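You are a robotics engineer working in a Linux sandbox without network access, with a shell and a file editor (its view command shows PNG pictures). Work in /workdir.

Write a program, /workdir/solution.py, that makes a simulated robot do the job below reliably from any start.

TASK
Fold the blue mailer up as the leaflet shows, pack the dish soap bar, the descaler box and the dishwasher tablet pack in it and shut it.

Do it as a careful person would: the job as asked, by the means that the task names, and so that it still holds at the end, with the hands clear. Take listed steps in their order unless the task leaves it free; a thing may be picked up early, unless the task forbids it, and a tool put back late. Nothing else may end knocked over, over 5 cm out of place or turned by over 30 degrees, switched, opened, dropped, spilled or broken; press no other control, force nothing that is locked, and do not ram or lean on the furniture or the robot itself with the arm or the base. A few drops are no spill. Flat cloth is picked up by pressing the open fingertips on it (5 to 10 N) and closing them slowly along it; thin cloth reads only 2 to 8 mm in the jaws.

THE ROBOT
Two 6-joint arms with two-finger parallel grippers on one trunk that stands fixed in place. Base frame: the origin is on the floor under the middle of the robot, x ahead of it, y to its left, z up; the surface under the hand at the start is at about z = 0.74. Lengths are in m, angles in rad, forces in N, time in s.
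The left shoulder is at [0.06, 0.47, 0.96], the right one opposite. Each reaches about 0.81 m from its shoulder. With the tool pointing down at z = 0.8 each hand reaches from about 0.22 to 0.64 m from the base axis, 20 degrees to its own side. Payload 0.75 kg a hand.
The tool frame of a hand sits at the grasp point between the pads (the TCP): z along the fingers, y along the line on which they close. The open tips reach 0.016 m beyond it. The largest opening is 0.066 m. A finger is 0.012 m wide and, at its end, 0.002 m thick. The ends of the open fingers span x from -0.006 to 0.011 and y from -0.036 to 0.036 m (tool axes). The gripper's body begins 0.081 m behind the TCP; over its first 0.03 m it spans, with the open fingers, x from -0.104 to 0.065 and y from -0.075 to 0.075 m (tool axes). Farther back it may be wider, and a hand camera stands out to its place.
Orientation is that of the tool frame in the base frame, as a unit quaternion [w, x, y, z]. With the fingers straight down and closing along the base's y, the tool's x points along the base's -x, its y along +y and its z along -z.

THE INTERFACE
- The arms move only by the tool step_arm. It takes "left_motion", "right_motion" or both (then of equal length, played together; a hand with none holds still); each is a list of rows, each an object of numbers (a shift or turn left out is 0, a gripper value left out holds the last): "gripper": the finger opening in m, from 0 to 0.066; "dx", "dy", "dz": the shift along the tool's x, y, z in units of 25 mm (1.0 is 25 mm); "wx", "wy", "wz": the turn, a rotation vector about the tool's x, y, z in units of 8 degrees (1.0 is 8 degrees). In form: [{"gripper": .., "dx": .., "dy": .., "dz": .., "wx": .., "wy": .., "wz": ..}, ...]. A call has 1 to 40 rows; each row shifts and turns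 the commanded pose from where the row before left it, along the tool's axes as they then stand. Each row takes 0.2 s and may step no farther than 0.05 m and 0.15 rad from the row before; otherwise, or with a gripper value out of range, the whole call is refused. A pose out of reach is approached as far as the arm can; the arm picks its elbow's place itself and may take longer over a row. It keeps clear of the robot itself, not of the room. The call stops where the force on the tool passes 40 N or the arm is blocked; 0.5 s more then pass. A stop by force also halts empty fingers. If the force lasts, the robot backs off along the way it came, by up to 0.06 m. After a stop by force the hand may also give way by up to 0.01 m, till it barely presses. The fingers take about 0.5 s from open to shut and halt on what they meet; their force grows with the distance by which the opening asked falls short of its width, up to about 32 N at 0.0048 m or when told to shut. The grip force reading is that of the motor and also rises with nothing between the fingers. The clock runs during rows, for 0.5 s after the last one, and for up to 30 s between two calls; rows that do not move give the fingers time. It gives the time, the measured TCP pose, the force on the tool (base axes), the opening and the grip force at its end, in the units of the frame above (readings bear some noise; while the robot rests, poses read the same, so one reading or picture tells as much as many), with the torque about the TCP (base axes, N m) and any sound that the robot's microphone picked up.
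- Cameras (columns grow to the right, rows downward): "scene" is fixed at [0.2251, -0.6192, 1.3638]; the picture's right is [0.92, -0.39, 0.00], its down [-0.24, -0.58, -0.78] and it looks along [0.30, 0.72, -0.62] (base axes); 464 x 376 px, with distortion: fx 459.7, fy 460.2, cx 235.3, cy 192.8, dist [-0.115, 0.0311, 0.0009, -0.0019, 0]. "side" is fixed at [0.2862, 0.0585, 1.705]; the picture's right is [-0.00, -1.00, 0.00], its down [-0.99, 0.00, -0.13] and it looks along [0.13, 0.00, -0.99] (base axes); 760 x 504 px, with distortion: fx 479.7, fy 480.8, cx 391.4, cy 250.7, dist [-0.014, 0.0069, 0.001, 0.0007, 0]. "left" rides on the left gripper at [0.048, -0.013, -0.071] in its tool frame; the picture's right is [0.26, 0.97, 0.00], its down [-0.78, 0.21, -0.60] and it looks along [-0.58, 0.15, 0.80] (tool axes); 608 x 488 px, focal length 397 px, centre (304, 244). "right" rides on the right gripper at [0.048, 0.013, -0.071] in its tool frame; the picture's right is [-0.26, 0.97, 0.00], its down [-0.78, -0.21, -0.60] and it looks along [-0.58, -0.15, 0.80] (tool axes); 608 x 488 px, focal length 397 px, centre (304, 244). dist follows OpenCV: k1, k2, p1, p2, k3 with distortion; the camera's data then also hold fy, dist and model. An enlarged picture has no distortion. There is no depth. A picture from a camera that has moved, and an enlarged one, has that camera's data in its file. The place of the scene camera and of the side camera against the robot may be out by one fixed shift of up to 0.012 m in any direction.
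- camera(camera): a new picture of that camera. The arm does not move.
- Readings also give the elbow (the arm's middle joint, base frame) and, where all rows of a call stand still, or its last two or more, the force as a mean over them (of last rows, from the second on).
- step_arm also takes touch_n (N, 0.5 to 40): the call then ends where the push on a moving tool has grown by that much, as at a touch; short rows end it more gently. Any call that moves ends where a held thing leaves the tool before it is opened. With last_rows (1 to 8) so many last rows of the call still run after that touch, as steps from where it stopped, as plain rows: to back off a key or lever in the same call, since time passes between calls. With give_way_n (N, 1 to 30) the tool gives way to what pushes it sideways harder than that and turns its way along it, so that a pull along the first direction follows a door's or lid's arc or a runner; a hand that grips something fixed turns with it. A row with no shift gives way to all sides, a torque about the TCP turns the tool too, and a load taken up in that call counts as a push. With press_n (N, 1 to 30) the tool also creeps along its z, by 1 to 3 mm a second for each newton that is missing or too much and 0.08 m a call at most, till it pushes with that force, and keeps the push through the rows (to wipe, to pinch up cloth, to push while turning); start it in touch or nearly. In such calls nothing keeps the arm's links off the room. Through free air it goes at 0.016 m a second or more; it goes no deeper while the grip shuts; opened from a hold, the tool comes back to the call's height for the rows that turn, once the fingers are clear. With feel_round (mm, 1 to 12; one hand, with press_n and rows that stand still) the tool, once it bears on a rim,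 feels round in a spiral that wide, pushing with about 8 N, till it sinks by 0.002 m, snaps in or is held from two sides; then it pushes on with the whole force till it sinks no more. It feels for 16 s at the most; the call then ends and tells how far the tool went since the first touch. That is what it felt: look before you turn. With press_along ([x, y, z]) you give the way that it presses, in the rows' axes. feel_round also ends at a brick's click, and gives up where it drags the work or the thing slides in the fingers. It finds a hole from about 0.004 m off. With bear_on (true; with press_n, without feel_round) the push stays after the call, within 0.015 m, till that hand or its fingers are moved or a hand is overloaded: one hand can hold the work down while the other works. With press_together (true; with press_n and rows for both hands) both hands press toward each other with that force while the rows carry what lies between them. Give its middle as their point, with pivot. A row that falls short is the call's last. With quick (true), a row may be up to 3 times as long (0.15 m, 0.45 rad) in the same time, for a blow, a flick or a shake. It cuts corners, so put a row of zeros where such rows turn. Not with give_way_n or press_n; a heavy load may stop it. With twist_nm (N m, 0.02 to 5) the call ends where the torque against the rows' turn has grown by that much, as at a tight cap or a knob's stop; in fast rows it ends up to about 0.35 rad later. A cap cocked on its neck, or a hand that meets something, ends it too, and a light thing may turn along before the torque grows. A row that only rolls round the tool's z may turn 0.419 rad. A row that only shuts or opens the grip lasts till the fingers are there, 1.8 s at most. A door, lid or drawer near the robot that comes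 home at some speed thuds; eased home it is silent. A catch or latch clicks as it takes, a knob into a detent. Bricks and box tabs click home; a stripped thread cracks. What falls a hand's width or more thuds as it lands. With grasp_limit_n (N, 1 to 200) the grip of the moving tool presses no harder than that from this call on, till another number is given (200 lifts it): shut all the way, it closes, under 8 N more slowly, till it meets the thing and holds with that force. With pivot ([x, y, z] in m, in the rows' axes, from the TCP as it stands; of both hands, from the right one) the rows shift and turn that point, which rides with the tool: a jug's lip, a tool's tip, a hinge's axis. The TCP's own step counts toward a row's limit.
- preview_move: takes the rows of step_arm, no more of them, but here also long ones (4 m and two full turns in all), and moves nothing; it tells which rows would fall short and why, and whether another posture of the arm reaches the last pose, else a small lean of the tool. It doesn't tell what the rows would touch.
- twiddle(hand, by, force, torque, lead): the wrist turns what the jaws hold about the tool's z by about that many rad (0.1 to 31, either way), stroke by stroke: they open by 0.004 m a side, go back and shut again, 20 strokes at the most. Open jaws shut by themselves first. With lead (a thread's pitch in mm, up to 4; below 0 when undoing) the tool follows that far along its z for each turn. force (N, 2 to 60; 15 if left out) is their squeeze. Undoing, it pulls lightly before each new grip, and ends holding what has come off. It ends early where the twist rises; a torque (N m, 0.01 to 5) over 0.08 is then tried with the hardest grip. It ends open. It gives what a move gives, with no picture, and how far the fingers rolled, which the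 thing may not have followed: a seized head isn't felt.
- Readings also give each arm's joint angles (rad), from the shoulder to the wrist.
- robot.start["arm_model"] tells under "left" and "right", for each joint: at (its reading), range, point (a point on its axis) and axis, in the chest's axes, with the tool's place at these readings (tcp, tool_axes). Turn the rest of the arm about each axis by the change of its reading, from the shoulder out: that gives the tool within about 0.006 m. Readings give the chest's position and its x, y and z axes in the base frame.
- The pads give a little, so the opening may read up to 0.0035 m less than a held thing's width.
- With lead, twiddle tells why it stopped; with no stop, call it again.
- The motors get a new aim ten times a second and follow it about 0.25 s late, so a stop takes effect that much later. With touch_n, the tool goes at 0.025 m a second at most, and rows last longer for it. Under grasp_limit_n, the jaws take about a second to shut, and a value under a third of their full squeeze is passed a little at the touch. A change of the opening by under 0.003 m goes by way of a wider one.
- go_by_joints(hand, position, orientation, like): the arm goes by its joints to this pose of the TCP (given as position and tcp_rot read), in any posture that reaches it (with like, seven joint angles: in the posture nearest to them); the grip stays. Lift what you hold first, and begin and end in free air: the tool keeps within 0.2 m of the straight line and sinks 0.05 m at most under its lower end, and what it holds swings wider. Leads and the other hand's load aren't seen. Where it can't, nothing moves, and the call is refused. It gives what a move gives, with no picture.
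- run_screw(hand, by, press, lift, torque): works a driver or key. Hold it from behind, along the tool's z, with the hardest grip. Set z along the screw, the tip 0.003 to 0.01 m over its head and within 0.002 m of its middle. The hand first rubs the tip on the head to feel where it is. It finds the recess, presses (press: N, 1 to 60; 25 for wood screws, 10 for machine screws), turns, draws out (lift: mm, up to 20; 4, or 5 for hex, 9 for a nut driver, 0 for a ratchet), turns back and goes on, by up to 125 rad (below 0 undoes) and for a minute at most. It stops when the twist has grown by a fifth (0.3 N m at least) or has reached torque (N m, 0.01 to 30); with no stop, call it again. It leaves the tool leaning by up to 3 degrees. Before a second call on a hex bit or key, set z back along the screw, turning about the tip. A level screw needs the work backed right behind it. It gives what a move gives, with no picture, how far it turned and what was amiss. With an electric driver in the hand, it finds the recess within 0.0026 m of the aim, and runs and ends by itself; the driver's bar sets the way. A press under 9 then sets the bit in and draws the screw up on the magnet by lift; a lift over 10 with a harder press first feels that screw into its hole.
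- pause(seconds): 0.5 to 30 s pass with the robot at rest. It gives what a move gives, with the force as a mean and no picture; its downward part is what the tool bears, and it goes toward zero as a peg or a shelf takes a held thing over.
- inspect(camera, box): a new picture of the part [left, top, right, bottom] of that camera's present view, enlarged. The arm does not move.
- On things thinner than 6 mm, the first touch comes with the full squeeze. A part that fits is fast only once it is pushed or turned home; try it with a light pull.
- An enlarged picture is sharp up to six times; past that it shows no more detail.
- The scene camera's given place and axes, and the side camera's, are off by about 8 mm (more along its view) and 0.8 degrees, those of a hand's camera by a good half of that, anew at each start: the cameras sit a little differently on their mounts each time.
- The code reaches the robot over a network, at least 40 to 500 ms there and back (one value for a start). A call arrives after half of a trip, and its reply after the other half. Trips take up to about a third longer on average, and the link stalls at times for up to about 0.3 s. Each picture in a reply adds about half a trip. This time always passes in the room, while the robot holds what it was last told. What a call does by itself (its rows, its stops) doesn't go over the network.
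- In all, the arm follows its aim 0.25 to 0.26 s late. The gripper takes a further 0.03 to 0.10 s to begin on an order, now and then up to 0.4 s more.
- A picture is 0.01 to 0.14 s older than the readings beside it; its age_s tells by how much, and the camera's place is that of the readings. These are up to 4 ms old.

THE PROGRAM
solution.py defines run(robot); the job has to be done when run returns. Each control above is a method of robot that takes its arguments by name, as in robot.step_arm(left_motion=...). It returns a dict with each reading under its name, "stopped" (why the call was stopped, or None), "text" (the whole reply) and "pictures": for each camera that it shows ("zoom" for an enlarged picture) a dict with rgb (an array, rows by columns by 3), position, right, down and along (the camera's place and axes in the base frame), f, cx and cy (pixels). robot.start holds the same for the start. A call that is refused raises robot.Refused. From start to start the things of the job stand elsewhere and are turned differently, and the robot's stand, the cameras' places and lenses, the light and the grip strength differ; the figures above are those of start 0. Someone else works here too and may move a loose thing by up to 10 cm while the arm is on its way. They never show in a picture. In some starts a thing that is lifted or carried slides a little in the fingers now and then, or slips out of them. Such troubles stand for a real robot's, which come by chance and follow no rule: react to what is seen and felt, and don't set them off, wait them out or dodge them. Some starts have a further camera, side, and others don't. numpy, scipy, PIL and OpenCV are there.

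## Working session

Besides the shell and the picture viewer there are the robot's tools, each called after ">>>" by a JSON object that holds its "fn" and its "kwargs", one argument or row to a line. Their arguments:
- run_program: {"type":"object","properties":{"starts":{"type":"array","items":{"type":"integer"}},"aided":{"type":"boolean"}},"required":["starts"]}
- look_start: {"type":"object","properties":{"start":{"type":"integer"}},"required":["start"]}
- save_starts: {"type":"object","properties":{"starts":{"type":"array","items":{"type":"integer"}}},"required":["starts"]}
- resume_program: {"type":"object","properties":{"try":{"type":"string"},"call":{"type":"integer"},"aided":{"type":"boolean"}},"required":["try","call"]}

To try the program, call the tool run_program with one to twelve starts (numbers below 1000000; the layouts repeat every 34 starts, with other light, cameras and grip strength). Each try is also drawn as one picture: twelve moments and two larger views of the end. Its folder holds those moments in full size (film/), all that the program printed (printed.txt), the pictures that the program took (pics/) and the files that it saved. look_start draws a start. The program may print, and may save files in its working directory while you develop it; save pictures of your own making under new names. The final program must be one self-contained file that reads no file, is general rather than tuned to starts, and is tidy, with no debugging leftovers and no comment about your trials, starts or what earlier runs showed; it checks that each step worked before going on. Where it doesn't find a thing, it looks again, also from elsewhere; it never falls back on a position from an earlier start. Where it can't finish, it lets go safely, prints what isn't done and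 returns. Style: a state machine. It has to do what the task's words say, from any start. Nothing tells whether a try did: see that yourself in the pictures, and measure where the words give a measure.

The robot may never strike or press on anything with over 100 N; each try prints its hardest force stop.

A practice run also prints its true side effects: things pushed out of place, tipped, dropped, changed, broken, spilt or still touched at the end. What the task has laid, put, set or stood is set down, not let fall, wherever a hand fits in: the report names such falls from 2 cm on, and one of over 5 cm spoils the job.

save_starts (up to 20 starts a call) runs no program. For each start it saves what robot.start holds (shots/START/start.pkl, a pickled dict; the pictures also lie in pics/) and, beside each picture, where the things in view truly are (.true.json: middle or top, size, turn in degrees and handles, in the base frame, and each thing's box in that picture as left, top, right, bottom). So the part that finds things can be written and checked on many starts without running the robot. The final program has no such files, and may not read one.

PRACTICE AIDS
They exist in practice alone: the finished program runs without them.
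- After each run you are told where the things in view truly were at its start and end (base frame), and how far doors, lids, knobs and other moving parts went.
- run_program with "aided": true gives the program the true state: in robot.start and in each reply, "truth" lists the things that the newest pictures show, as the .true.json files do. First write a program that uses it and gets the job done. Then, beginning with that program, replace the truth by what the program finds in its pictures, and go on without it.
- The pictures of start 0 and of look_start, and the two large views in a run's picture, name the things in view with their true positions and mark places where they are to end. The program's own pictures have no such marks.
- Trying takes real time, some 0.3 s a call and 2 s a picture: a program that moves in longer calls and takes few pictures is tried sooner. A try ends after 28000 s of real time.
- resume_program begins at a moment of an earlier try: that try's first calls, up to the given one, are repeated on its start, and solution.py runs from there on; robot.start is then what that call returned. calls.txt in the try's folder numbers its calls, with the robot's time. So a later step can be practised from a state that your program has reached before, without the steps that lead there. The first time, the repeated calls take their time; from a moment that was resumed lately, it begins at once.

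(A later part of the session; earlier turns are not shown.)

```bash
cd /workdir; cat dev/final/75_poses.py dev/final/80_worker.py
```

```text
# ---------------------------------------------------------------- poses of a hand, in the mailer's frame

PACKING_LEAN = 15


def fingertips(point, direction, across, offset=0):
    """The tool pose that puts the shut fingertips, or the tip of one open finger at an offset, at a point."""
    axes = axes_from(direction, np.asarray(across, float))
    return pose(axes, point - axes @ (FINGERTIP + offset * Y))


def from_side(side, point, dip, housing=BACK, veer=0, roll=0, offset=0):
    """A hand that points inward and down; a positive offset names its lower finger, a negative one the upper."""
    direction = [sin(veer) * cos(dip), -side * cos(veer) * cos(dip), -sin(dip)]
    axes = axes_from(direction, -housing * np.array([cos(veer), side * sin(veer), 0]))
    return fingertips(point, direction, axes @ [cos(roll), side * sin(roll), 0], side * housing * offset)


def pressing(side, x, out, z, lean):
    """An open hand that leans outward, with both fingertips on a level face."""
    return fingertips([x, side * out, z + 5 * sin(lean)], [0, -side * sin(lean), -cos(lean)], side * Y)


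def behind_wall(end, angle, radius, gap, y):
    """A point outside an end wall that stands at an angle."""
    return np.array([end * (HALF_DEPTH + radius * cos(angle) + gap * sin(angle)), y,
                     CARD / 2 + radius * sin(angle) - gap * cos(angle)])


def prying(end, out, z, x=72):
    """The open right hand, with its lower fingertip beside the ear of an end wall."""
    return from_side(RIGHT, [end * x, -out, z], 33, offset=OPEN / 2)


def under_wall(end, angle, out):
    return prying(end, out, 0.5 + 50 * sin(angle), HALF_DEPTH + 50 * cos(angle) + 4 * sin(angle))


def behind_lid(angle, radius=155, out=52, dip=None):
    """The shut right hand behind the back wall and the lid, which stand at an angle."""
    point = behind_wall(BACK, angle, radius, np.interp(angle, [20, 90, 150], [14, 9, 5]), -out)
    return from_side(RIGHT, point, dip or np.interp(angle, [15, 50, 100, 150], [41, 18, 18, 28]))


def against_wall(end, angle):
    """The shut right hand on the outside of an end wall."""
    if end == BACK:
        return behind_lid(angle, 53, 35, np.interp(angle, [134, 155], [42, 66]))
    lean = np.interp(angle, [50, 150], [2, 24])
    return fingertips(behind_wall(FRONT, angle, 54, 2 + 4 * sin(angle), 22), [sin(lean), 0, -cos(lean)], X)


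def on_front_wall(side, angle):
    """A pinch on the front wall from above and from the side."""
    up = np.array([-cos(angle), 0, sin(angle)])
    radius, out = (32, 42) if side == LEFT else (45, 33)
    return fingertips(behind_wall(FRONT, angle, radius, 0, side * out), -cos(42) * up - side * sin(42) * Y, side * Y)


def behind_ear(side, end, angle):
    """A shut hand just outside an ear that is folded by an angle."""
    wall = 85 if end == BACK else 87
    inward = np.array([-end * sin(wall), 0, cos(wall)])
    root = behind_wall(end, wall, np.interp(angle, [0, 90], [11, 28]) if end == BACK else 24, 0, side * EAR_CREASE)
    point = root + (32 * cos(angle) + 4 * sin(angle)) * side * Y + (32 * sin(angle) - 4 * cos(angle)) * inward
    dip, veer, roll = (31, -12, 20) if end == BACK else (35, 8, 0)
    return from_side(side, point, np.interp(angle, [0, 90], [38, dip]), BACK, np.interp(angle, [-30, 70], [veer, 10]), roll)


def way_to_ear(side, end):
    return [shift(x * end, out * side, z) @ behind_ear(side, end, -45) for x, out, z in ((26, 55, 30), (26, 20, 0), (24, 0, 0), (0, 0, 0))]


def on_flap(outer, top, inner, radius):
    """How far out and up a point on the outside of the inner wall lies, with the side flap's creases at these angles."""
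    angle = outer + top + inner
    return np.array([HALF_WIDTH + WALL * cos(outer) + WALL_TOP * cos(outer + top) + radius * cos(angle) + 2 * sin(angle),
                     CARD / 2 + WALL * sin(outer) + WALL_TOP * sin(outer + top) + radius * sin(angle) - 2 * cos(angle)])


def at_flap(side, place, dip, offset, x=-6):
    """A hand that works on a side flap, with a fingertip at place (out, up); it leans away from the lid."""
    point = np.array([x, side * place[0], place[1]])
    T = from_side(side, point, dip, FRONT, offset=offset)
    return turn(T[:3, 1], 13, point) @ T


def tilted(side, share):
    """The mailer tipped over its far edge, so that a side flap leaves the table."""
    return turn(X, side * share * (12 if side == RIGHT else 20), [0, 217 if side == RIGHT else -84.7, 0])


def under_flap(side, angle, tilt=0, out=0, up=0, radius=None):
    """An open hand with its lower finger under a side flap."""
    u, z = on_flap(angle, 0, 0, (radius or np.interp(angle, [15, 55], [98, 114])) - WALL - WALL_TOP)
    _, y, z = apply(tilted(side, tilt), [0, side * (u + out), z + up])
    return at_flap(side, (side * y, z), 33, OPEN / 2)


def rolling_in(side):
    """The inner finger's way on a raised side flap, till the outer wall stands and the inner one hangs inside."""
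    return [at_flap(side, on_flap(*creases), dip, -OPEN / 2) for *creases, dip in (
        (36, 25, 5, 46, 68), (50, 28, 8, 45, 68), (65, 32, 11, 44, 68), (80, 35, 13, 44, 68), (93, 36, 13, 44, 68),
        (93, 50, 14, 44, 69), (92, 64, 14, 44, 71), (92, 78, 14, 44, 74), (91, 92, 14, 46, 78), (90, 95, 18, 49, 81),
        (90, 95, 25, 53, 84))]


def across_side_wall(side, z, out=75, opening=10):
    return at_flap(side, (out, z), 90, -opening / 2)


def beside_lid(x, out):
    return from_side(RIGHT, [x, -out, 160], 25, FRONT, roll=15, offset=OPEN / 2)


def across_item(lean=PACKING_LEAN):
    """A grasp across a thing from above, in the thing's frame. Only with the packing lean does the hand fit into the box."""
    return fingertips([0, 0, 5], [sin(lean), 0, -cos(lean)], X)


def on_tuck(side, tuck=0, back=89):
    """A pinch on the tuck flap from the side, with the lid upright."""
    grip = fingertips([TUCK_CREASE + 28, side * 36, 0], [-cos(76), -side * sin(76), 0], [sin(76), -side * cos(76), 0])
    return panel_poses({"back": back, "tuck": tuck})["tuck"] @ grip


def behind_wing(side, angle):
    """A shut hand just outside a wing of the upright lid."""
    touch = np.clip(angle / 15, 0, 1)
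    point = [46.6 - 38 * sin(angle) + (6 - 9 * touch) * cos(angle),
             side * (WING_CREASE + 38 * cos(angle) + (3 - 4 * touch) * sin(angle)), 114]
    return from_side(side, point, 15, FRONT, np.interp(angle, [0, 120], [-10, 16]), 10)


def way_to_wing(side):
    return shift(20, 45 * side, 10) @ behind_wing(side, -20)


def astride(x, z, opening, pitch=0, y=-8, lean=16):
    """The right hand from above, open along x, with its rear fingertip at x and z."""
    direction = turn(Y, -pitch)[:3, :3] @ [0, sin(lean), -cos(lean)]
    middle = np.array([x, y, z]) - opening / 2 * np.array([cos(pitch), 0, sin(pitch)]) - 5 * sin(lean) * direction
    return fingertips(middle, direction, -Y)


def astride_tuck(slope, tuck, radius, pitch, back=85, opening=43):
    """The front fingertip on the tuck flap and the rear one on the lid, which has come down by slope from upright."""
    T = panel_poses({"back": back, "lid": slope + 90 - back, "tuck": tuck})["tuck"]
    x, _, z = apply(T, [TUCK_CREASE + radius, 0, -CARD / 2])
    return astride(x + opening * cos(pitch), z + opening * sin(pitch), opening, pitch)


def on_lid(lid, back, opening=OPEN, pitch=0, radius=58):
    x, _, z = apply(panel_poses({"back": back, "lid": lid})["lid"], [HALF_DEPTH + WALL + radius, 0, -CARD / 2])
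    return astride(x, z, opening, pitch)


ON_BASE = pressing(LEFT, 6, 5, CARD, 28)
ON_LEFT_FLAP = pressing(LEFT, 0, 138, CARD, 38)
ON_RIM = shift(y=-5 * cos(58)) @ pressing(LEFT, -13, 80, 66, 58)


def stage_poses():
    """For each stage of the work, the poses (side, pose, opening) at which the hands need the most room."""
    lifting = [(LEFT, ON_BASE, OPEN)]
    for end in ENDS:
        lifting += [(RIGHT, T, OPEN) for T in (prying(end, 133, 5), prying(end, 105, 3), under_wall(end, 2, 75),
                                               under_wall(end, 80, 74), under_wall(end, 17, 150))]
    standing = [(LEFT, ON_BASE, OPEN), (LEFT, ON_LEFT_FLAP, OPEN)] + [(RIGHT, T, 0) for T in (
        behind_lid(16, out=160), behind_lid(16), behind_lid(35), behind_lid(55), behind_lid(130), behind_lid(55, 66, 160, 42),
        against_wall(BACK, 134), against_wall(BACK, 157), against_wall(FRONT, 25), against_wall(FRONT, 155))]
    stages = {"lifting": lifting, "standing": standing}
    closing = [(RIGHT, on_front_wall(RIGHT, 87), 0), (LEFT, on_tuck(LEFT, 82), 0), (LEFT, ON_RIM, 40),
               (RIGHT, astride(58, 159, OPEN), OPEN), (RIGHT, astride_tuck(69, 104, 32, 33), 43)]
    for side in (RIGHT, LEFT):
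        ears = [T for end in ENDS for T in way_to_ear(side, end) + [behind_ear(side, end, a) for a in (-15, 15, 45, 90, 142)]]
        flap = [under_flap(side, 0, 1, 75, 25), under_flap(side, 0, 1, 58, -32), at_flap(side, (200, 130), 33, OPEN / 2),
                at_flap(side, (175, 105), 68, -OPEN / 2), *rolling_in(side)[:6], across_side_wall(side, 12)]
        stages[SIDES[side]] = ([(-side, tilted(side, share) @ on_front_wall(-side, 87), 0) for share in (0, 1)]
                               + [(side, T, 0) for T in ears] + [(side, T, OPEN) for T in flap])
        closing += [(side, on_tuck(side) @ shift(z=-back), 50) for back in (0, 100)]
        closing += [(side, T, 0) for T in (way_to_wing(side), behind_wing(side, 30), behind_wing(side, 170))]
        closing += [(side, shift(z=z) @ across_item(), 50) for z in (3, 95)]
    stages["right"] += [(RIGHT, beside_lid(x, out), OPEN) for x, out in ((105, 135), (24, 52))]
    stages["right"] += [(LEFT, ON_LEFT_FLAP, OPEN)]
    stages["left"] += [(LEFT, on_front_wall(LEFT, 87), 0)]
    return stages | {"closing": closing}


STAGES = stage_poses()


def viewpoint(arm, direction, housing, target, distance):
    """A pose whose camera sees target from a distance, clear of the fingers; directions are (ahead, inward, up)."""
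    mirror = np.array([1, -arm.side, 1])
    axes = axes_from(mirror * direction, -mirror * housing)
    eye = target - distance * axes @ arm.camera[:3, :3] @ unit([0, -0.15, 1])
    return pose(axes, eye - axes @ arm.camera[:3, 3])


# ---------------------------------------------------------------- working on the mailer

class Worker:
    """Moves the hands round the mailer without touching anything, holds it, and keeps track of it."""

    CLEARANCE = 18
    SURVEY = [((0, 0.3, -1), (1, 0.7, 0), (440, 10), 380), ((0, 0.25, -1), (1, 0, 0), (560, 100), 380),
              ((0, 0, -1), (1, 0, 0), (510, 280), 380), ((0, 0.35, -1), (0, -1, 0), (350, 290), 330),
              ((-0.4, 0, -1), (1, 0, 0), (340, 280), 330), ((0, 0.6, -1), (0.3, 1, 0), (350, 40), 380)]
    LOOKS = [[((-0.3, 1, -0.55), (1, 0, 0), (25, 40, 50), 260), ((-0.3, 1, -1), (1, 0, 0), (25, 40, 50), 280)],
             [((0, 0.45, -1), (1, 0.3, 0), (0, 60, 20), 270), ((0, 0.7, -1), (1, 0, 0), (0, 60, 20), 300)]]

    def __init__(self, robot):
        self.body = Body(robot)
        self.arms = self.body.arms
        self.room, self.mailer, self.items = Room(), None, things_to_pack()
        self.holds = {LEFT: None, RIGHT: None}
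        self.doubts = {}

    def surroundings(self, side, without=None):
        points = [self.arms[-side].shape(self.arms[-side].joints)]
        points += [item.points() for item in self.items if item.frame is not None and item is not without]
        return cKDTree(np.vstack(points + ([self.mailer.points()] if self.mailer else [])))

    def clearance(self, side, q, grip, surroundings):
        points = self.arms[side].shape(q, grip)
        nearest = surroundings.query(points, distance_upper_bound=60)[0].min()
        return min(self.room.clearance(points), points[:, 2].min() + 3, nearest)

    def is_free(self, side, T, grip, margin, without=None):
        q = self.arms[side].posture(T)
        return q is not None and q[4] > 0.25 and self.clearance(side, q, grip, self.surroundings(side, without)) > margin

    def rest_pose(self, side):
        return pose(axes_from(np.array([0, -0.2 * side, -1]), -X), [370, side * 330, 270])

    def route(self, side, target, grip):
        """The shortest joint path to target that keeps clear of everything."""
        arm, around = self.arms[side], self.surroundings(side)

        def near(T):
            poses = shift(z=60) @ T, T @ shift(z=-70), shift(y=80 * side, z=30) @ T, shift(z=130) @ T
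            return [[]] + [[q] for q in map(arm.posture, poses) if q is not None]

        ends = [arm.goal, arm.posture(target)]
        if ends[1] is None:
            raise Trouble(f"the {arm.name} arm cannot reach {np.round(target[:3, 3])}")
        slack = [(arm.pose_at(q)[:3, 3], min(self.clearance(side, q, g, around) for g in grips))
                 for q, grips in zip(ends, ([arm.grip, grip], [grip]))]
        legs = {}

        def margin(a, b):
            key = a.tobytes(), b.tobytes()
            if key not in legs:
                margins = []
                for q in np.linspace(a, b, int(np.abs((b - a) * [5, 5, 4, 2, 2, 1]).max() / 0.2) + 3)[1:]:
                    place = arm.pose_at(q)[:3, 3]
                    wanted = min([self.CLEARANCE] + [room - 3 + 0.2 * np.linalg.norm(place - at) for at, room in slack])
                    margins.append(self.clearance(side, q, grip, around) - wanted)
                legs[key] = min(margins)
            return legs[key]

        routes = [[ends[0], *away, *middle, *toward, ends[1]] for away, middle, toward
                  in itertools.product(near(arm.aim), ([], [arm.posture(self.rest_pose(side))]), near(target))]
        routes.sort(key=lambda path: np.abs(np.diff(path, axis=0) * [3, 3, 3, 1, 1, 1]).max(1).sum() + 0.1 * len(path))
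        for tolerance in (0, 5, 10):
            for path in routes:
                if all(margin(a, b) >= -tolerance for a, b in zip(path, path[1:])):
                    return path[1:]
        raise Trouble(f"the {arm.name} hand has no free way to {np.round(target[:3, 3])}")

    def travel(self, side, target, grip):
        arm = self.arms[side]
        self.body.play({side: self.route(side, target, grip)}, {side: grip})
        if not arm.anchored and not self.holds[-side]:
            self.body.anchor(side)
        arm.learn()

    def reach(self, side, T, grip):
        self.travel(side, self.mailer.frame @ T, grip)

    def go(self, side, poses, grip=None, load=None, **how):
        """Move a hand in straight lines through poses in the mailer's frame."""
        frame = self.mailer.frame
        self.body.move({side: [frame @ T for T in poses]}, grips={} if grip is None else {side: grip},
                       loads={} if load is None else {side: frame[:3, :3] @ load}, **how)

    def aim(self, side):
        return inverse(self.mailer.frame) @ self.arms[side].aim

    def press(self, side, name, T, force, grip=OPEN):
        """Hold the mailer down with the fingertips."""
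        self.release(side)
        self.reach(side, shift(z=35) @ T, grip)
        self.go(side, [shift(z=7) @ T])
        self.body.settle(side)
        self.holds[side] = name
        self.go(side, [T], pace=3)
        self.go(side, [T], load=-force * Z)

    def pinch(self, side, name, T, approach, force):
        """Take hold of a panel and bear down on it."""
        self.release(side)
        self.reach(side, approach @ T, 50)
        self.go(side, [T])
        self.body.settle(side)
        self.holds[side] = name
        self.go(side, [T, T], grip=0)
        if not 1 < self.arms[side].opening < 5:
            raise Trouble(f"the {SIDES[side]} hand did not get hold of the {name}")
        self.go(side, [T], load=-force * Z)

    def withdraw(self, side, grip):
        arm = self.arms[side]
        self.body.move({side: [arm.aim] * 2}, grips={side: grip}, loads={side: np.zeros(3)})
        self.holds[side] = None
        self.body.move({side: [shift(*35 * (Z - arm.aim[:3, 2])) @ arm.aim]})

    def release(self, side):
        if self.holds[side]:
            self.withdraw(side, max(self.arms[side].grip, 50))

    def rest(self):
        """Let go, and take both hands out of the way."""
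        for side in (RIGHT, LEFT):
            self.release(side)
            if not is_near(self.arms[side].aim, self.rest_pose(side), 20, 10):
                self.travel(side, self.rest_pose(side), OPEN)

    def survey_views(self, distance=1.0):
        """Pictures of the whole table from high up, by both hands and by the fixed cameras."""
        views = []
        for direction, housing, (x, y), reach in self.SURVEY:
            for side, arm in self.arms.items():
                T = viewpoint(arm, direction, housing, np.array([x, side * y, 0]), reach * distance)
                if self.is_free(side, T, OPEN, self.CLEARANCE):
                    self.travel(side, T, OPEN)
                    views.append(self.body.hand_view(side))
        self.rest()
        return views + [self.body.fixed_view(name) for name in self.body.fixed]

    def look(self, side, choices):
        """A picture from the first of some viewpoints that the hand can take, in a list; else an empty list."""
        for direction, housing, (x, out, z), distance in choices:
            target = apply(self.mailer.frame, [x, side * out, z])
            T = viewpoint(self.arms[side], direction, housing, target, distance)
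            if self.is_free(side, T, OPEN, self.CLEARANCE):
                self.travel(side, T, OPEN)
                return [self.body.hand_view(side)]
        return []

    def fixed_views(self, radius=190):
        return [self.body.fixed_view(name, apply(self.mailer.frame, [20, 0, 50]), radius) for name in self.body.fixed]

    def expect(self, angles, doubt=30):
        """Note the angles that the next moves should leave, and how far from them the creases may be."""
        self.mailer = self.mailer.changed(**angles)
        self.doubts |= dict.fromkeys(angles, doubt)

    def measure(self, *lookers):
        """Look at the mailer, with these free hands too, and bring its pose and its angles up to date."""
        views = [view for side in lookers for choices in self.LOOKS for view in self.look(side, choices)]
        views += [self.body.hand_view(side) for side, arm in self.arms.items() if side not in lookers and arm.grip > 30]
        self.mailer = self.track(views + self.fixed_views())
        self.doubts = {}
        return self.mailer.angles

    def track(self, views):
        return self.mailer
```

```bash
cd /workdir; sed -n 1,300p dev/final/90_job.py
```

```text
# ---------------------------------------------------------------- the job

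class Job(Worker):
    """A state machine. Each state does one step and tells whether it saw it done; if not, the step is tried again."""

    TRIES = 4
    CALIBRATION = [((0, 0.2, -1), (1, 0, 0), (70, 40, 0), 260), ((0, 0.2, -1), (1, 0, 0), (0, 130, 0), 190),
                   ((-0.3, 0.1, -1), (1, 1, 0), (90, 80, 0), 220), ((0, 0.35, -1), (0, 1, 0), (30, 40, 0), 280),
                   ((0, 0, -1), (0, 1, 0), (100, 80, 0), 210), ((0.25, 0.15, -1), (-1, 0, 0), (20, 100, 0), 210),
                   ((0, 1, -2), (-1, 1, 0), (0, 90, 0), 270), ((0, 1, -1.2), (-1, 0, -0.3), (20, 70, 0), 270),
                   ((-0.3, 1, -0.7), (-1, 0, -1), (10, 80, 0), 270), ((0, 1, -0.4), (-1, 0, -1), (10, 70, 0), 280),
                   ((0, 1, -0.75), (0, 0, -1), (30, 110, 0), 260), ((0, 1, -0.5), (1, 0, -1), (60, 80, 0), 250),
                   ((0, 1, -0.65), (1, 0, 0), (10, 60, 0), 290), ((0, 1, -1), (1, 0, 0), (50, 40, 0), 260)]
    HOLDS = {"lifting": (LEFT, "base"), "standing": (LEFT, "left flap"), "right": (LEFT, "front wall"),
             "left": (RIGHT, "front wall"), "closing": (RIGHT, "front wall")}
    STATES = {
        "survey the table": ("survey",),
        "lay the blank straight": ("place_blank",),
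        "calibrate": ("calibrate",),
        "lift the front wall": ("lift_wall", FRONT),
        "lift the back wall": ("lift_wall", BACK),
        "stand the back wall up": ("stand_back_wall",),
        "stand the front wall up": ("stand_front_wall",),
        "fold the right ears in": ("fold_ears", RIGHT),
        "raise the right wall": ("raise_side", RIGHT),
        "lock the right wall": ("lock_side", RIGHT),
        "fold the left ears in": ("fold_ears", LEFT),
        "raise the left wall": ("raise_side", LEFT),
        "lock the left wall": ("lock_side", LEFT),
        "set the box down": ("place_box",),
        "pack the descaler box": ("pack", 0),
        "pack the tablet pack": ("pack", 1),
        "pack the soap bar": ("pack", 2),
        "fold the left wing": ("fold_wing", LEFT),
        "fold the right wing": ("fold_wing", RIGHT),
        "shut the lid": ("shut",)}
    NEXT = dict(zip(STATES, [*STATES, "done"][1:]))

    def __init__(self, robot):
        super().__init__(robot)
        self.state, self.tries = "survey the table", 0
        self.places = {}

    def run(self):
        while self.state != "done":
            if self.step(self.state):
                self.state, self.tries = self.NEXT[self.state], 0
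            else:
                self.tries += 1
                if self.tries == self.TRIES:
                    return self.give_up()

    def step(self, state):
        method, *arguments = self.STATES[state]
        try:
            return getattr(self, method)(*arguments)
        except Trouble as trouble:
            print(f"{state}: {trouble}")
            self.recover()
            return False

    def recover(self):
        try:
            for side in SIDES:
                self.withdraw(side, OPEN)
            if self.mailer:
                self.measure(RIGHT)
        except Trouble as trouble:
            print(f"while letting go: {trouble}")

    def give_up(self):
        self.recover()
        states = list(self.STATES)
        print("Not done:", ", ".join(states[states.index(self.state):]))

    # ------------------------------------------------------------ getting ready

    def survey(self):
        views = self.survey_views(1 - 0.08 * self.tries)
        frame = find_blank(views)
        if frame is None:
            return False
        frame = self.calibrate_on(views, frame, 1)
        if frame is None:
            return False
        self.room.find_edges(views, frame)
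        for item in self.items:
            item.frame = item.search(views, self.room, (470, 10), (260, 430))
        if any(item.frame is None for item in self.items):
            return False
        self.mailer = Mailer(frame)
        self.room.find_obstacles(views, np.vstack([self.mailer.points()] + [item.points() for item in self.items]))
        self.choose_places()
        return True

    def choose_places(self):
        for stage, neighbours in (("left", []), ("closing", ["left"]), ("standing", ["left"]), ("lifting", ["standing"]),
                                  ("right", ["standing", "left"])):
            self.places[stage] = self.choose_place(stage, [self.places[name] for name in neighbours])

    def calibrate_on(self, views, frame, least):
        frame, agreeing = calibrate(self.arms, views, frame)
        self.body.fixed_poses |= {view.source: view.pose for view in views if view.joints is None and agreeing[view.source]}
        self.agreeing = agreeing  # DEV
        return frame if min(agreeing[name] for name in SIDES.values()) >= least else None

    def choose_place(self, stage, preferred):
        """A place for the mailer at which the hands have room for a stage; a preferred one, if that will do."""
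        def within_reach(frame):
            for index, (side, T, _) in enumerate(poses):
                if not self.arms[side].is_easy(frame @ T):
                    poses.insert(0, poses.pop(index))
                    return False
            return True

        poses = list(STAGES[stage])
        card = CARD_POINTS if stage in ("lifting", "standing") else CARD_POINTS[np.abs(CARD_POINTS[:, 0]) < 50]
        cloud = np.vstack([apply(T, hand_points(side, grip)) for side, T, grip in poses] + [card])
        cloud = cloud[np.unique(cloud // 14, axis=0, return_index=True)[1]]
        places = grid(np.arange(275, 440, 10), np.arange(-170, 111, 10), np.arange(-30, 31, 10)).reshape(-1, 3)
        costs = np.linalg.norm((places - [365, 10, 0]) * [1, 1, 4], axis=1)
        frames = preferred + [on_table(*place) for place in places[np.argsort(costs)]]
        frames = [frame for frame in frames if self.room.on_table(apply(frame, [[-85, -125, 0], [-85, 125, 0]])).all()]
        lacking = [min(self.room.clearance(apply(frame, cloud)) - (10 if index < len(preferred) else 15), 0)
                   for index, frame in enumerate(frames)]
        for index in np.argsort(np.negative(lacking), kind="stable"):
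            if lacking[index] > -25 and within_reach(frames[index]):
                return frames[index]
        raise Trouble(f"there is no room for the {stage} stage")

    def work_area(self, stages):
        """The part of the table that the mailer and the hands pass over in some stages."""
        card = apply(inverse(self.mailer.frame), self.mailer.points()[::3])
        frames, points = [self.mailer.frame] + [self.places[stage] for stage in stages], []
        for stage, start, place in zip(stages, frames, frames[1:]):
            points += [apply(frame, card) for frame in line(start, place, 10, 0.04)]
            points += [apply(place @ T, hand_points(side, grip)) for side, T, grip in STAGES[stage]]
        points = np.vstack(points)
        return cKDTree(points[points[:, 2] < 28, :2])

    def make_room(self, stage):
        """Put aside the things that would be in the way of a stage; if possible, out of the way of all later ones too."""
        stages = list(STAGES)[list(STAGES).index(stage):]
        for item in self.items:
            if not item.packed and item.lies_in(self.work_area(stages if stage == "lifting" else [stage])):
                self.put_aside(item, *self.get_over(item), stages)

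    def place_blank(self):
        self.make_room("lifting")
        if not self.is_placed("lifting"):
            side = LEFT if self.mailer.frame[1, 3] + self.places["lifting"][1, 3] > 0 else RIGHT
            self.press(side, "base", pressing(side, 20, 30, CARD, 12), 8)
            self.slide(side, "lifting")
            self.release(side)
            self.measure(side)
            self.rest()
        return self.is_placed("lifting")

    def is_placed(self, stage):
        return is_near(self.mailer.frame, self.places[stage], 12, 4)

    def slide(self, side, stage):
        """Take the mailer to its place for a stage, with the hand that holds it."""
        self.travel(-side, self.rest_pose(-side), OPEN)
        grip, load, pinched = self.aim(side), self.arms[side].load, self.holds[side] == "front wall"
        carried = shift(z=4 * pinched) @ grip
        self.go(side, [carried], load=-7 * (not pinched) * Z)
        self.body.move({side: [frame @ carried for frame in line(self.mailer.frame, self.places[stage], 10, 0.04)]})
        self.mailer = self.mailer.changed(self.places[stage])
        self.go(side, [grip], load=load)
        self.doubts["pose"] = 10

    def hold(self, stage):
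        """Have the mailer at its place for a stage, and held as that stage needs it."""
        side, name = self.HOLDS[stage]
        self.make_room(stage)
        for holder in SIDES:
            if self.holds[holder] and not self.is_placed(stage):
                self.slide(holder, stage)
                self.measure(-holder)
        if self.holds[side] != name:
            self.release(side)
            self.release(-side)
            if name == "front wall":
                self.measure(side)
                self.pinch(side, name, on_front_wall(side, np.clip(self.mailer.angles["front"], 85, 90)), shift(-3, 32 * side, 60), 12)
            else:
                self.press(side, name, *((ON_BASE, 20, 52) if name == "base" else (ON_LEFT_FLAP, 20)))
            self.measure(-side)
            if not self.is_placed(stage):
                self.slide(side, stage)
                self.measure(-side)

    def calibrate(self):
        views = self.fixed_views(260)
        for side in SIDES:
            for choice in self.CALIBRATION:
                views += self.look(side, [choice])
            self.travel(side, self.rest_pose(side), OPEN)
        frame = self.calibrate_on(views + self.fixed_views(260), self.mailer.frame, 6)
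        if frame is not None:
            self.mailer = Mailer(frame)
        return frame is not None

    # ------------------------------------------------------------ the end walls

    def lift_wall(self, end):
        """Pry up the wall's right ear, slide a finger in under the wall and heave it up."""
        finger, under = partial(prying, end), partial(under_wall, end)
        name, peak, rest = ENDS[end], *((62, 29) if end == BACK else (80, 49))
        self.hold("lifting")
        self.reach(RIGHT, finger(EAR_END + 16, 45), OPEN)
        self.go(RIGHT, [finger(EAR_END + 8, 8)])
        self.body.settle(RIGHT, 2)
        self.go(RIGHT, [finger(EAR_END + 6, 4), finger(EAR_END + 4, 1)], pace=3)
        self.go(RIGHT, [finger(EAR_END + 4, 1)], load=-3 * Z)
        self.go(RIGHT, [finger(EAR_END, 1)] * 2, load=7 * Y - 3 * Z)
        crease = -apply(inverse(self.mailer.frame) @ self.arms[RIGHT].pose, FINGERTIP - OPEN / 2 * Y)[1] - 41
        self.go(RIGHT, [finger(crease + 41 * cos(a), 0.8 + 41 * sin(a)) for a in np.linspace(7.6, 38, 5)], load=[0, 3.3, -1.6])
        self.go(RIGHT, [finger(EAR_END + 5, 20), finger(EAR_END + 12, 10), finger(EAR_END + 9, 5)], load=0 * Z)
        self.go(RIGHT, [finger(EAR_END - 12, 5)], pace=5)
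        self.expect({name: rest, f"right {name} ear": 8})
        self.go(RIGHT, [under(4, 101), under(3, 86)], pace=7, load=2 * Y)
        self.go(RIGHT, [under(2, 80), under(2, 76), under(2, 75)], load=5 * Y)
        self.go(RIGHT, [under(4, 75), under(6, 74)], load=3 * (Y + Z))
        self.go(RIGHT, [under(a, 74) for a in range(10, peak + 1, 10)], load=[-3 * end * sin(peak), 0, 3 * cos(peak)])
        self.body.pause(3)
        self.go(RIGHT, [under(a, 74) for a in np.arange(peak - 10, peak / 2 - 15, -10)], load=0 * Z)
        self.go(RIGHT, [under(peak / 2 - 14, 150)])
        return self.measure(RIGHT)[name] > 0.65 * rest

    def overbend(self, end, peak):
        """Press an end wall far past upright, so that it springs back to upright."""
        self.expect({ENDS[end]: 88} | {f"{side} {ENDS[end]} ear": -22 for side in SIDES.values()})
        self.go(RIGHT, [against_wall(end, 138)], load=-4 * Z)
        self.go(RIGHT, [against_wall(end, a) for a in np.linspace(141, peak, 6)], load=-(19 + 3 * self.tries) * Z)
        self.body.pause(3)
        self.go(RIGHT, [against_wall(end, peak - 11)], load=0 * Z)

    def stand_back_wall(self):
        self.hold("standing")
        start = max(self.mailer.angles["back"] - 13, 14)
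        self.reach(RIGHT, behind_lid(start + 10, out=165), 0)
        self.go(RIGHT, [behind_lid(start, out=160), behind_lid(start)])
        self.expect({"back": 130, "lid": 5})
        self.go(RIGHT, [behind_lid(a) for a in [*np.arange(start + 10, 126, 10), 130]], pace=30)
        self.measure()
        self.go(RIGHT, [behind_lid(130 + 4 * s, 155 - 102 * s, 52 - 17 * s, 24 + 18 * s) for s in np.linspace(0, 1, 9)[1:]])
        self.overbend(BACK, 157 + 2 * self.tries)
        self.expect({"lid": 3}, 10)
        self.go(RIGHT, [against_wall(BACK, a) for a in (135, 120, 110, 100, 90)]
                + [behind_lid(80, 56, 40, 42), behind_lid(55, 66, 45, 42), behind_lid(55, 66, 160, 42)])
        return self.measure(RIGHT)["back"] > 82

    def stand_front_wall(self):
        on_wall = partial(against_wall, FRONT)
        self.hold("standing")
        start = self.mailer.angles["front"] - 24
        self.reach(RIGHT, shift(z=80) @ on_wall(start), 0)
        self.go(RIGHT, [on_wall(start)])
        self.go(RIGHT, [on_wall(a) for a in np.linspace(start + 10, 135, 11)], load=2 * X)
        self.overbend(FRONT, 153 + 2 * self.tries)
        self.go(RIGHT, [on_wall(a) for a in range(135, 60, -10)] + [shift(z=70) @ on_wall(65)], pace=30)
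        return self.measure(RIGHT)["front"] > 82

    # ------------------------------------------------------------ the side walls

    def fold_ears(self, side):
        self.hold(SIDES[side])
        ears = {end: f"{SIDES[side]} {ENDS[end]} ear" for end in (FRONT, BACK)}
        for end, name in ears.items():
            if self.mailer.angles[name] < 55:
                approach, *way = way_to_ear(side, end)
                self.reach(side, approach, 0)
                self.go(side, way)
                self.expect({name: 78}, 50)
                self.go(side, [behind_ear(side, end, a) for a in np.linspace(-35, 142, 14)])
                self.body.pause(1)
                self.go(side, [behind_ear(side, end, a) for a in np.linspace(127, 60, 7)]
                        + [shift(0, 60 * side, 30) @ behind_ear(side, end, 60)])
        angles = self.measure(side)
        return min(angles[name] for name in ears.values()) > 55

    def raise_side(self, side):
        """Tilt the mailer, bring a finger under the side flap, and fold the flap up and over."""
        def rolling(angle):
            return at_flap(side, (81.5 - 50 * sin(angle) + 2 * cos(angle), 66 + 50 * cos(angle) + 2 * sin(angle)), 33, OPEN / 2)

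        name, under = SIDES[side], partial(under_flap, side)
        self.hold(name)
        grip, frame = self.aim(-side), self.mailer.frame
        self.reach(side, under(0, 1, 75, 25), OPEN)
        self.go(-side, [tilted(side, share) @ grip for share in (0.25, 0.5, 0.75, 1)], load=-1 * Z)
        self.go(side, [under(0, 1, 58, -32), under(0, 1, 0, -32)])
        self.expect({name + " outer": 50, name + " top": 28, name + " inner": 8})
        shares = np.linspace(1, 0, 9)[1:]
        self.body.move({-side: [frame @ tilted(side, share) @ grip for share in shares],
                        side: [frame @ under(55 - 71 * share, share) for share in shares]}, 100, loads={-side: -12 * Z})
        self.go(side, [under(a, radius=116) for a in np.linspace(60, 88, 5)])
        self.go(side, [rolling(a) for a in np.linspace(10, 70, 5)])
```

```bash
cd /workdir; sed -n 301,560p dev/final/90_job.py; cat dev/aid.py dev/harness.py
```

```text
        self.go(side, [rolling(a) for a in np.linspace(55, 10, 4)] + [under(a, radius=116) for a in (80, 70, 60)]
                + [at_flap(side, place, 33, OPEN / 2) for place in ((190, 110), (200, 130))], pace=30)
        return self.measure(side)[name + " outer"] > 30

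    def nudge_back_wall(self):
        self.reach(RIGHT, beside_lid(105, 135), OPEN)
        self.go(RIGHT, [beside_lid(105, 52)], pace=30)
        self.go(RIGHT, [beside_lid(24, 52)], pace=10)
        self.go(RIGHT, [beside_lid(75, 52), beside_lid(75, 140)], pace=30)

    def lock_side(self, side):
        """Roll the inner wall down inside, pinch both walls together and push the tab into its slot."""
        def inside(angle):
            top = np.interp(angle, [120, 165], [88, 84])
            return on_flap(90, top, angle - top, 54)

        name, pinching = SIDES[side], partial(across_side_wall, side)
        self.hold(name)
        if side == RIGHT:
            self.nudge_back_wall()
        self.reach(side, at_flap(side, (175, 105), 68, -OPEN / 2), OPEN)
        self.expect({name + " outer": 90, name + " top": 82, name + " inner": 98}, 50)
        self.go(side, rolling_in(side))
        self.go(side, [at_flap(side, inside(120 + 42 * s), 84 + 6 * s, -(OPEN - 36 * s) / 2) for s in np.linspace(0, 1, 8)[1:]],
                grip=30, gradual=True)
        self.body.clicked = False
        for _ in range(2):
            self.go(side, [pinching(12)] * 2, grip=0, load=0 * Z, grasp_limit_n=200)
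            for z, force in ((10, 8), (7, 13)):
                if not self.body.clicked:
                    self.go(side, [pinching(z)] * 2, grip=0, load=-force * Z, grasp_limit_n=10)
            if self.body.clicked:
                break
            self.go(side, [pinching(12, 73, 16)] * 2, grip=16, load=0 * Z)
        self.body.move({side: [self.arms[side].pose]}, grips={side: 0}, loads={side: -5 * Z}, grasp_limit_n=200)
        self.go(side, [pinching(20)] * 2, grip=45, load=0 * Z)
        self.go(side, [shift(x=-10) @ pinching(100, 78)])
        if self.body.clicked:
            self.expect({f"{name} {end} ear": 90 for end in ENDS.values()}, 1)
        return self.measure(side)[name + " outer"] > 80 and self.body.clicked

    def place_box(self):
        if not self.is_placed("closing"):
            self.hold("closing")
        return self.is_placed("closing")

    # ------------------------------------------------------------ the things to pack

    def can_grasp(self, side, item, T, margin):
        return (all(self.arms[side].is_easy(T @ shift(z=-back)) for back in (0, 100))
                and self.room.clearance(apply(T, hand_points(side, OPEN))) > margin
                and all(self.is_free(side, T @ shift(z=-back), OPEN, 2, item) for back in (0, 40, 100)))

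    def best_grasp(self, item, frame, leans=(PACKING_LEAN, 0, -25, 35), margin=6):
        """The best way (side, the thing's frame, lean) to take a thing that lies at frame, or None."""
        ways = itertools.product(leans, sorted(SIDES, key=lambda side: -side * frame[1, 3]),
                                 sorted((frame, frame @ turn(Z, 180)), key=lambda way: -way[0, 0]))
        return next(((side, way, lean) for lean, side, way in ways if self.can_grasp(side, item, way @ across_item(lean), margin)), None)

    def beside(self, item):
        return cKDTree(np.vstack([other.points() for other in self.items if other is not item] + [self.mailer.points()]))

    def free_place(self, side, item, lean, stages):
        """The nearest good place for a thing, out of the way for as many of the stages as possible."""
        others = self.beside(item)
        places = grid(np.arange(225, 660, 15), np.arange(-480, self.room.rack + 130, 15), np.arange(-180, 180, 30)).reshape(-1, 3)
        places = places[np.argsort(np.linalg.norm(places[:, :2] - item.frame[:2, 3], axis=1) + 0.2 * np.abs(places[:, 2]))]
        outline = item.points(np.eye(4))[::3]
        for count in range(len(stages), 0, -1):
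            area = self.work_area(stages[:count])
            if lean == PACKING_LEAN and not item.lies_in(area):
                return item.frame
            for place in places[area.query(places[:, :2], distance_upper_bound=50)[0] > 38]:
                frame = on_table(*place)
                points = apply(frame, outline)
                if (self.room.on_table(points, 15).all() and self.room.clearance(points) > 20
                        and area.query(points[:, :2], distance_upper_bound=30)[0].min() > 20
                        and others.query(points, distance_upper_bound=40)[0].min() > 30
                        and self.can_grasp(side, item, frame @ across_item(lean), 14)
                        and self.best_grasp(item, frame, [PACKING_LEAN], 14)):
                    return frame
        raise Trouble(f"there is no free place for the {item.name}")

    def find_again(self, item):
        self.rest()
        frame = item.search(self.survey_views(), self.room, (470, 10), (260, 430))
        if frame is None:
            raise Trouble(f"the {item.name} is not to be seen")
        item.frame = frame

    def sight_item(self, side, item):
        """Look at a thing from where the hand is; tells whether it still lies where it was thought to."""
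        view = self.body.hand_view(side)
        frame = item.sight(view, item.frame)
        if frame is None:
            views = [view] + [self.body.fixed_view(name) for name in self.body.fixed]
            frame = item.search(views, self.room, item.frame[:2, 3], (130, 130))
        if frame is None:
            self.find_again(item)
            return False
        frame = frame @ turn(Z, 180 * (frame[:3, 0] @ item.frame[:3, 0] < 0))
        still, item.frame = is_near(frame, item.frame, 10, 12), frame
        return still

    def draw_in(self, item):
        """Press on a thing that the fingers cannot get round, and draw it to where they can."""
        def touching(heading, lean):
            toward = np.array([cos(heading), sin(heading), 0])
            return fingertips(item.frame[:3, 3] + (item.size[2] + 1) * Z, -sin(lean) * toward - cos(lean) * Z, -toward)

        def choose():
            others = self.beside(item)
            for distance, way in itertools.product(range(40, 161, 20), range(0, 360, 30)):
                move = shift(distance * cos(way), distance * sin(way))
                points = np.vstack([item.points(frame) for frame in line(item.frame, move @ item.frame, 20)])
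                if (self.room.on_table(points, 15).all() and self.room.clearance(points) > 8 and others.query(points)[0].min() > 8
                        and self.best_grasp(item, shift(*-0.3 * move[:3, 3]) @ move @ item.frame)
                        and self.best_grasp(item, move @ item.frame, margin=14)):
                    for side, *slant in itertools.product(SIDES, range(90, 320, 20), (15, 35)):
                        poses = [step @ touching(*slant) for step in (shift(z=70), np.eye(4), move)]
                        if all(self.arms[side].is_easy(T) and self.is_free(side, T, 24, 10, item) for T in poses):
                            return side, slant, move
            raise Trouble(f"the {item.name} cannot be reached")

        side, slant, move = choose()
        self.travel(side, shift(z=70) @ touching(*slant), OPEN)
        if self.sight_item(side, item):
            T = touching(*slant)
            self.body.move({side: [shift(z=8) @ T]}, grips={side: 24})
            self.body.move({side: [T]}, 4, loads={side: -5 * Z})
            self.body.move({side: [move @ T]}, 10)
            self.withdraw(side, 24)
            item.frame = move @ item.frame

    def get_over(self, item):
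        """Bring a hand over a thing and see where exactly it lies; gives the hand's side and its lean."""
        for _ in range(7):
            self.rest()
            if grasp := self.best_grasp(item, item.frame):
                side, item.frame, lean = grasp
                self.travel(side, item.frame @ across_item(lean) @ shift(z=-100), OPEN)
                if self.sight_item(side, item):
                    return side, lean
            else:
                self.draw_in(item)
        raise Trouble(f"no hand got over the {item.name}")

    def pick_up(self, side, item, lean):
        arm, T = self.arms[side], item.frame @ across_item(lean)
        self.body.move({side: [T @ shift(z=-28)]})
        self.body.settle(side)
        self.body.move({side: [T]}, 10)
        self.body.move({side: [T]}, grips={side: 0})
        if not -4 < arm.opening - item.size[1] < 2.5:
            raise Trouble(f"the {arm.name} hand did not get hold of the {item.name}")
        arm.grip, arm.held, self.holds[side] = item.size[1], item.points(inverse(across_item(lean))), item
        self.body.move({side: [shift(z=35) @ T]})

    def set_down(self, side, item, lean, frame, height):
        arm, T = self.arms[side], frame @ across_item(lean)
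        above = shift(z=height) @ T
        approach = shift(*25 * (Z - frame[:3, 0])) @ above
        item.frame = None
        self.body.play({side: self.route(side, approach, arm.grip)})
        arm.learn()
        self.body.move({side: [above]})
        self.body.settle(side)
        self.body.move({side: [shift(z=3) @ T]}, 10)
        self.body.move({side: [arm.aim] * 2}, grips={side: item.size[1] + 7})
        arm.held, self.holds[side], item.frame = arm.held[:0], None, frame
        self.body.move({side: [above, approach]})

    def put_aside(self, item, side, lean, stages):
        frame = self.free_place(side, item, lean, stages)
        if frame is not item.frame:
            self.pick_up(side, item, lean)
            self.set_down(side, item, lean, frame, 25)
        self.rest()

    def pack(self, index):
        item = self.items[index]
        self.rest()
        self.measure(RIGHT if index == 1 else LEFT)
        side, lean = self.get_over(item)
        if lean != PACKING_LEAN:
            self.put_aside(item, side, lean, ["closing"])
            side, lean = self.get_over(item)
        if lean != PACKING_LEAN:
            return False
        self.pick_up(side, item, lean)
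        self.set_down(side, item, lean, self.mailer.frame @ shift(*item.berth), 70)
        self.body.hand_view(side)
        item.packed = True
        return True

    # ------------------------------------------------------------ the lid

    def hold_tuck(self, side):
        if self.holds[side] != "tuck flap":
            self.release(-side)
            self.measure(side)
            T = on_tuck(side, back=np.clip(self.mailer.angles["back"] + 0.6 * self.mailer.angles["lid"] + 2, 84, 90))
            self.pinch(side, "tuck flap", T, shift(*-100 * T[:3, 2]), 0)
            self.go(side, [on_tuck(side)], load=-7 * Z)
            self.expect({"back": 88, "lid": 1}, 5)
            self.measure(-side)

    def fold_wing(self, side):
        name = SIDES[side] + " wing"
        self.hold_tuck(-side)
        self.reach(side, way_to_wing(side), 0)
        self.go(side, [behind_wing(side, -20)])
        self.expect({name: 99}, 50)
        self.go(side, [behind_wing(side, a) for a in np.linspace(-5, 170, 13)])
        self.body.pause(3)
        self.go(side, [behind_wing(side, a) for a in np.linspace(155, 70, 7)] + [shift(y=80 * side) @ behind_wing(side, 70)])
        return self.measure(side)[name] > 88

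    def shut(self):
        """Fold the tuck flap, lead it in behind the front wall and press the lid down."""
        self.hold_tuck(LEFT)
        self.expect({"tuck": 82}, 10)
        self.go(LEFT, [on_tuck(LEFT, a) for a in np.linspace(8, 82, 10)])
        self.measure(RIGHT)
        self.reach(RIGHT, astride(58, 172, OPEN, y=-120, lean=30), OPEN)
        self.go(RIGHT, [astride(58, 172, OPEN), astride(58, 159, OPEN)])
        self.holds[RIGHT] = "lid"
        self.go(LEFT, [self.aim(LEFT)] * 2, grip=16, load=0 * Z)
        self.holds[LEFT] = None
        self.go(LEFT, [self.aim(LEFT) @ shift(z=-110)])
        self.measure(LEFT)
        self.press(LEFT, "rim", ON_RIM, 14, 40)
        self.expect({"lid": 91, "tuck": 88, "back": 89}, 50)
        self.go(RIGHT, [astride(58, 146, OPEN), astride(55, 137, 58)], grip=58, gradual=True, pace=5, load=-3 * Z)
        self.go(RIGHT, [astride_tuck(14, 108, 42, 12, 84)], grip=43, gradual=True, pace=4)
        for stage in ((30, 107, 41, 22), (45, 107, 39, 28), (57, 107, 36, 31), (69, 104, 32, 33)):
            self.go(RIGHT, [astride_tuck(*stage)], pace=5)
        self.go(RIGHT, [on_lid(75, 85, 47, 10, 56)], grip=47)
        self.go(RIGHT, [on_lid(75, 85, radius=56)], grip=OPEN, gradual=True, pace=3)
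        self.go(RIGHT, [on_lid(*angles) for angles in ((79, 86), (83, 87), (87, 88), (89, 89), (90, 90))], load=-12 * Z)
        self.body.pause(3)
        self.go(RIGHT, [shift(z=2) @ on_lid(90, 90)], load=0 * Z)
        self.go(RIGHT, [shift(z=25) @ on_lid(90, 90)], pace=5)
        self.rest()
        angles = self.measure(RIGHT)
        self.rest()
        return angles["back"] + angles["lid"] > 172


def run(robot):
    Job(robot).run()
# truth instead of the tracker; logs what the tracker would get
def true_state(truth):
    A={}; M=None
    for t in truth or []:
        n=t["name"]
        if n=="blue mailer": M=on_table(t["centre"][0]*1000,t["centre"][1]*1000,t["yaw"]+90); A["tilt"]=t["tilt"]
        elif n.startswith("blue mailer ") and "now" in t:
            A[n[12:].replace("wall top","top").replace(" wall","").replace("lid wing","wing").replace(" flap","")]=t["now"]
    return M,A
def gather(views):
    M=None; A={}
    for v in views:
        m,a=true_state(v.entry["truth"]); A|=a; M=m if m is not None else M
    return M,A
def short(A): return " ".join("%s%.0f"%("".join(w[0] if len(k.split())>1 else w[:2] for w in k.split()),v) for k,v in sorted(A.items()) if abs(v)>2.5)
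_cal=Job.calibrate_on
def _calibrate_on(s,views,frame,least):
    f=_cal(s,views,frame,least); M,_=gather(views)
    if f is not None and M is not None: s.B=f@inverse(M); print("  cal",list(s.agreeing.values()),fmt(place_of(f)),"true",fmt(place_of(M)))
    LOG.append(dict(kind="cal",frame=f,true=M,poses=[v.pose for v in views],calls=[v.entry["call"] for v in views],arms={k:(a.offsets,a.base,a.camera) for k,a in s.arms.items()},fixed=dict(s.body.fixed_poses)))
    return f
Job.calibrate_on=_calibrate_on
_track=Worker.track
USE_TRUTH=True
def _aided(s,views):
    M,A=gather(views); tilt=A.pop("tilt",0)
    LOG.append(dict(kind="track",where=where(),state=s.state,calls=[v.entry["call"] for v in views],frame=s.mailer.frame,angles=dict(s.mailer.angles),doubts=dict(s.doubts),true=(M,A,tilt),B=getattr(s,"B",None),
        arms={k:dict(pose=a.pose,opening=a.opening,points=np.float32(a.shape(a.joints,a.opening))) for k,a in s.arms.items()},holds={k:str(h) for k,h in s.holds.items()},items=[(i.frame,i.packed) for i in s.items]))
    m=s.mailer.changed(s.mailer.frame if M is None else s.B@M,**A) if USE_TRUTH else _track(s,views)
    LOG[-1]["result"]=(m.frame,dict(m.angles)); s.last_true=(M,A,tilt)
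    return m
Worker.track=_aided
_ls=Job.step
def _step2(s,state):
    ok=_ls(s,state)
    if getattr(s,"last_true",None) and s.last_true[0] is not None: M,A,t=s.last_true; print("    ","ok" if ok else "FAILED",fmt(place_of(M)),"t%d"%t if t else "",short(A)); s.last_true=None
    return ok
Job.step=_step2


# ================================================================ DEV HARNESS
import pickle as _pk, time as _time, traceback as _tb, zlib as _zl, sys as _sys
np.set_printoptions(precision=1, suppress=True, linewidth=200)
LOG = []; MARKS = []; JOB = []
def fmt(v): return " ".join("%.0f" % u for u in v)
class Proxy:
    def __init__(s, robot, n=0):
        s._r = robot; s.n = n; s.start = robot.start; s.Refused = robot.Refused; s.last = robot.start; s.t = 0; s.truth = robot.start.get("truth")
    def __getattr__(s, k):
        f = getattr(s._r, k)
        def g(*a, **kw):
            if k == "inspect" or k == "camera": s.cam = kw["camera"]
            s.n += 1; r = f(*a, **kw); s.last = r; s.t = r.get("time", s.t)
            if r.get("truth"): s.truth = r["truth"]
            if r.get("stopped"): print("   STOP", s.n, where(), r["stopped"])
            if r.get("heard"): print("   heard", s.n, where(), r["heard"])
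            return r
        return g
def where():
    return "/".join("%s:%d" % (f.name, f.lineno) for f in _tb.extract_stack()[:-2] if f.name in vars(Job) and f.name not in ("run", "go", "travel"))
_view_init = View.__init__
def _init(s, picture, source, joints=None):
    _view_init(s, picture, source, joints)
    if JOB:
        j = JOB[0]; p = j.body.robot
        s.entry = dict(kind="view", call=p.n, source=source, joints=joints, meta={k: v for k, v in picture.items() if k != "rgb"}, where=where(), truth=p.last.get("truth"))
        LOG.append(s.entry)
View.__init__ = _init
for _name in ("hand_view", "fixed_view"):
    def _wrap(f):
        def g(*a, **k):
            v = f(*a, **k); v.entry["pose"] = v.pose; return v
        return g
    setattr(Body, _name, _wrap(getattr(Body, _name)))
CLASSES = {c.__name__: c for c in globals().copy().values() if isinstance(c, type) and c.__module__ == Arm.__module__}
def pack_state(o):
    if isinstance(o, Proxy): return None
    if isinstance(o, View): return ("@", "View", {k: v for k, v in vars(o).items() if k in ("source", "joints", "pose", "given_pose", "focal", "centre", "size")})
    if type(o).__name__ in CLASSES and not isinstance(o, tuple): return ("@", type(o).__name__, pack_state(vars(o)))
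    if type(o) is dict: return {k: pack_state(v) for k, v in o.items()}
    if type(o) is list: return [pack_state(v) for v in o]
    return o
def unpack_state(o):
    if type(o) is tuple and len(o) == 3 and isinstance(o[0], str) and o[0] == "@":
        x = object.__new__(CLASSES[o[1]]); x.__dict__.update(unpack_state(o[2])); return x
    if type(o) is dict: return {k: unpack_state(v) for k, v in o.items()}
    if type(o) is list: return [unpack_state(v) for v in o]
    return o
_step = Job.step
def _logged_step(s, state):
    MARKS.append((state, s.body.robot.n, _zl.compress(_pk.dumps(pack_state(s)))))
    print("%s #%d" % (state.replace(" the",""), s.body.robot.n), end=" ")
    if state in STOP_AT: raise KeyboardInterrupt
    return _step(s, state)
Job.step = _logged_step
STOP_AT = ()
def run(robot):
    proxy = Proxy(robot)
    if RESUME:
        state, proxy.n, blob = RESUME; job = unpack_state(_pk.loads(_zl.decompress(blob))); job.body.robot = proxy; job.body.take(robot.start); job.state = state
    else:
        _pk.dump({k: v for k, v in robot.start.items() if k != "pictures"} | {"pictures": {n: {k: v for k, v in p.items() if k != "rgb"} for n, p in robot.start["pictures"].items()}}, open("start.pkl", "wb"))
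        job = Job(proxy)
    JOB.append(job)
    try: job.run()
    except KeyboardInterrupt: pass
    except Exception: print(_tb.format_exc()[-1500:])
    finally:
        _pk.dump(LOG, open("log.pkl", "wb")); _pk.dump(MARKS, open("marks.pkl", "wb")); print("calls", proxy.n, "time", proxy.t)
```

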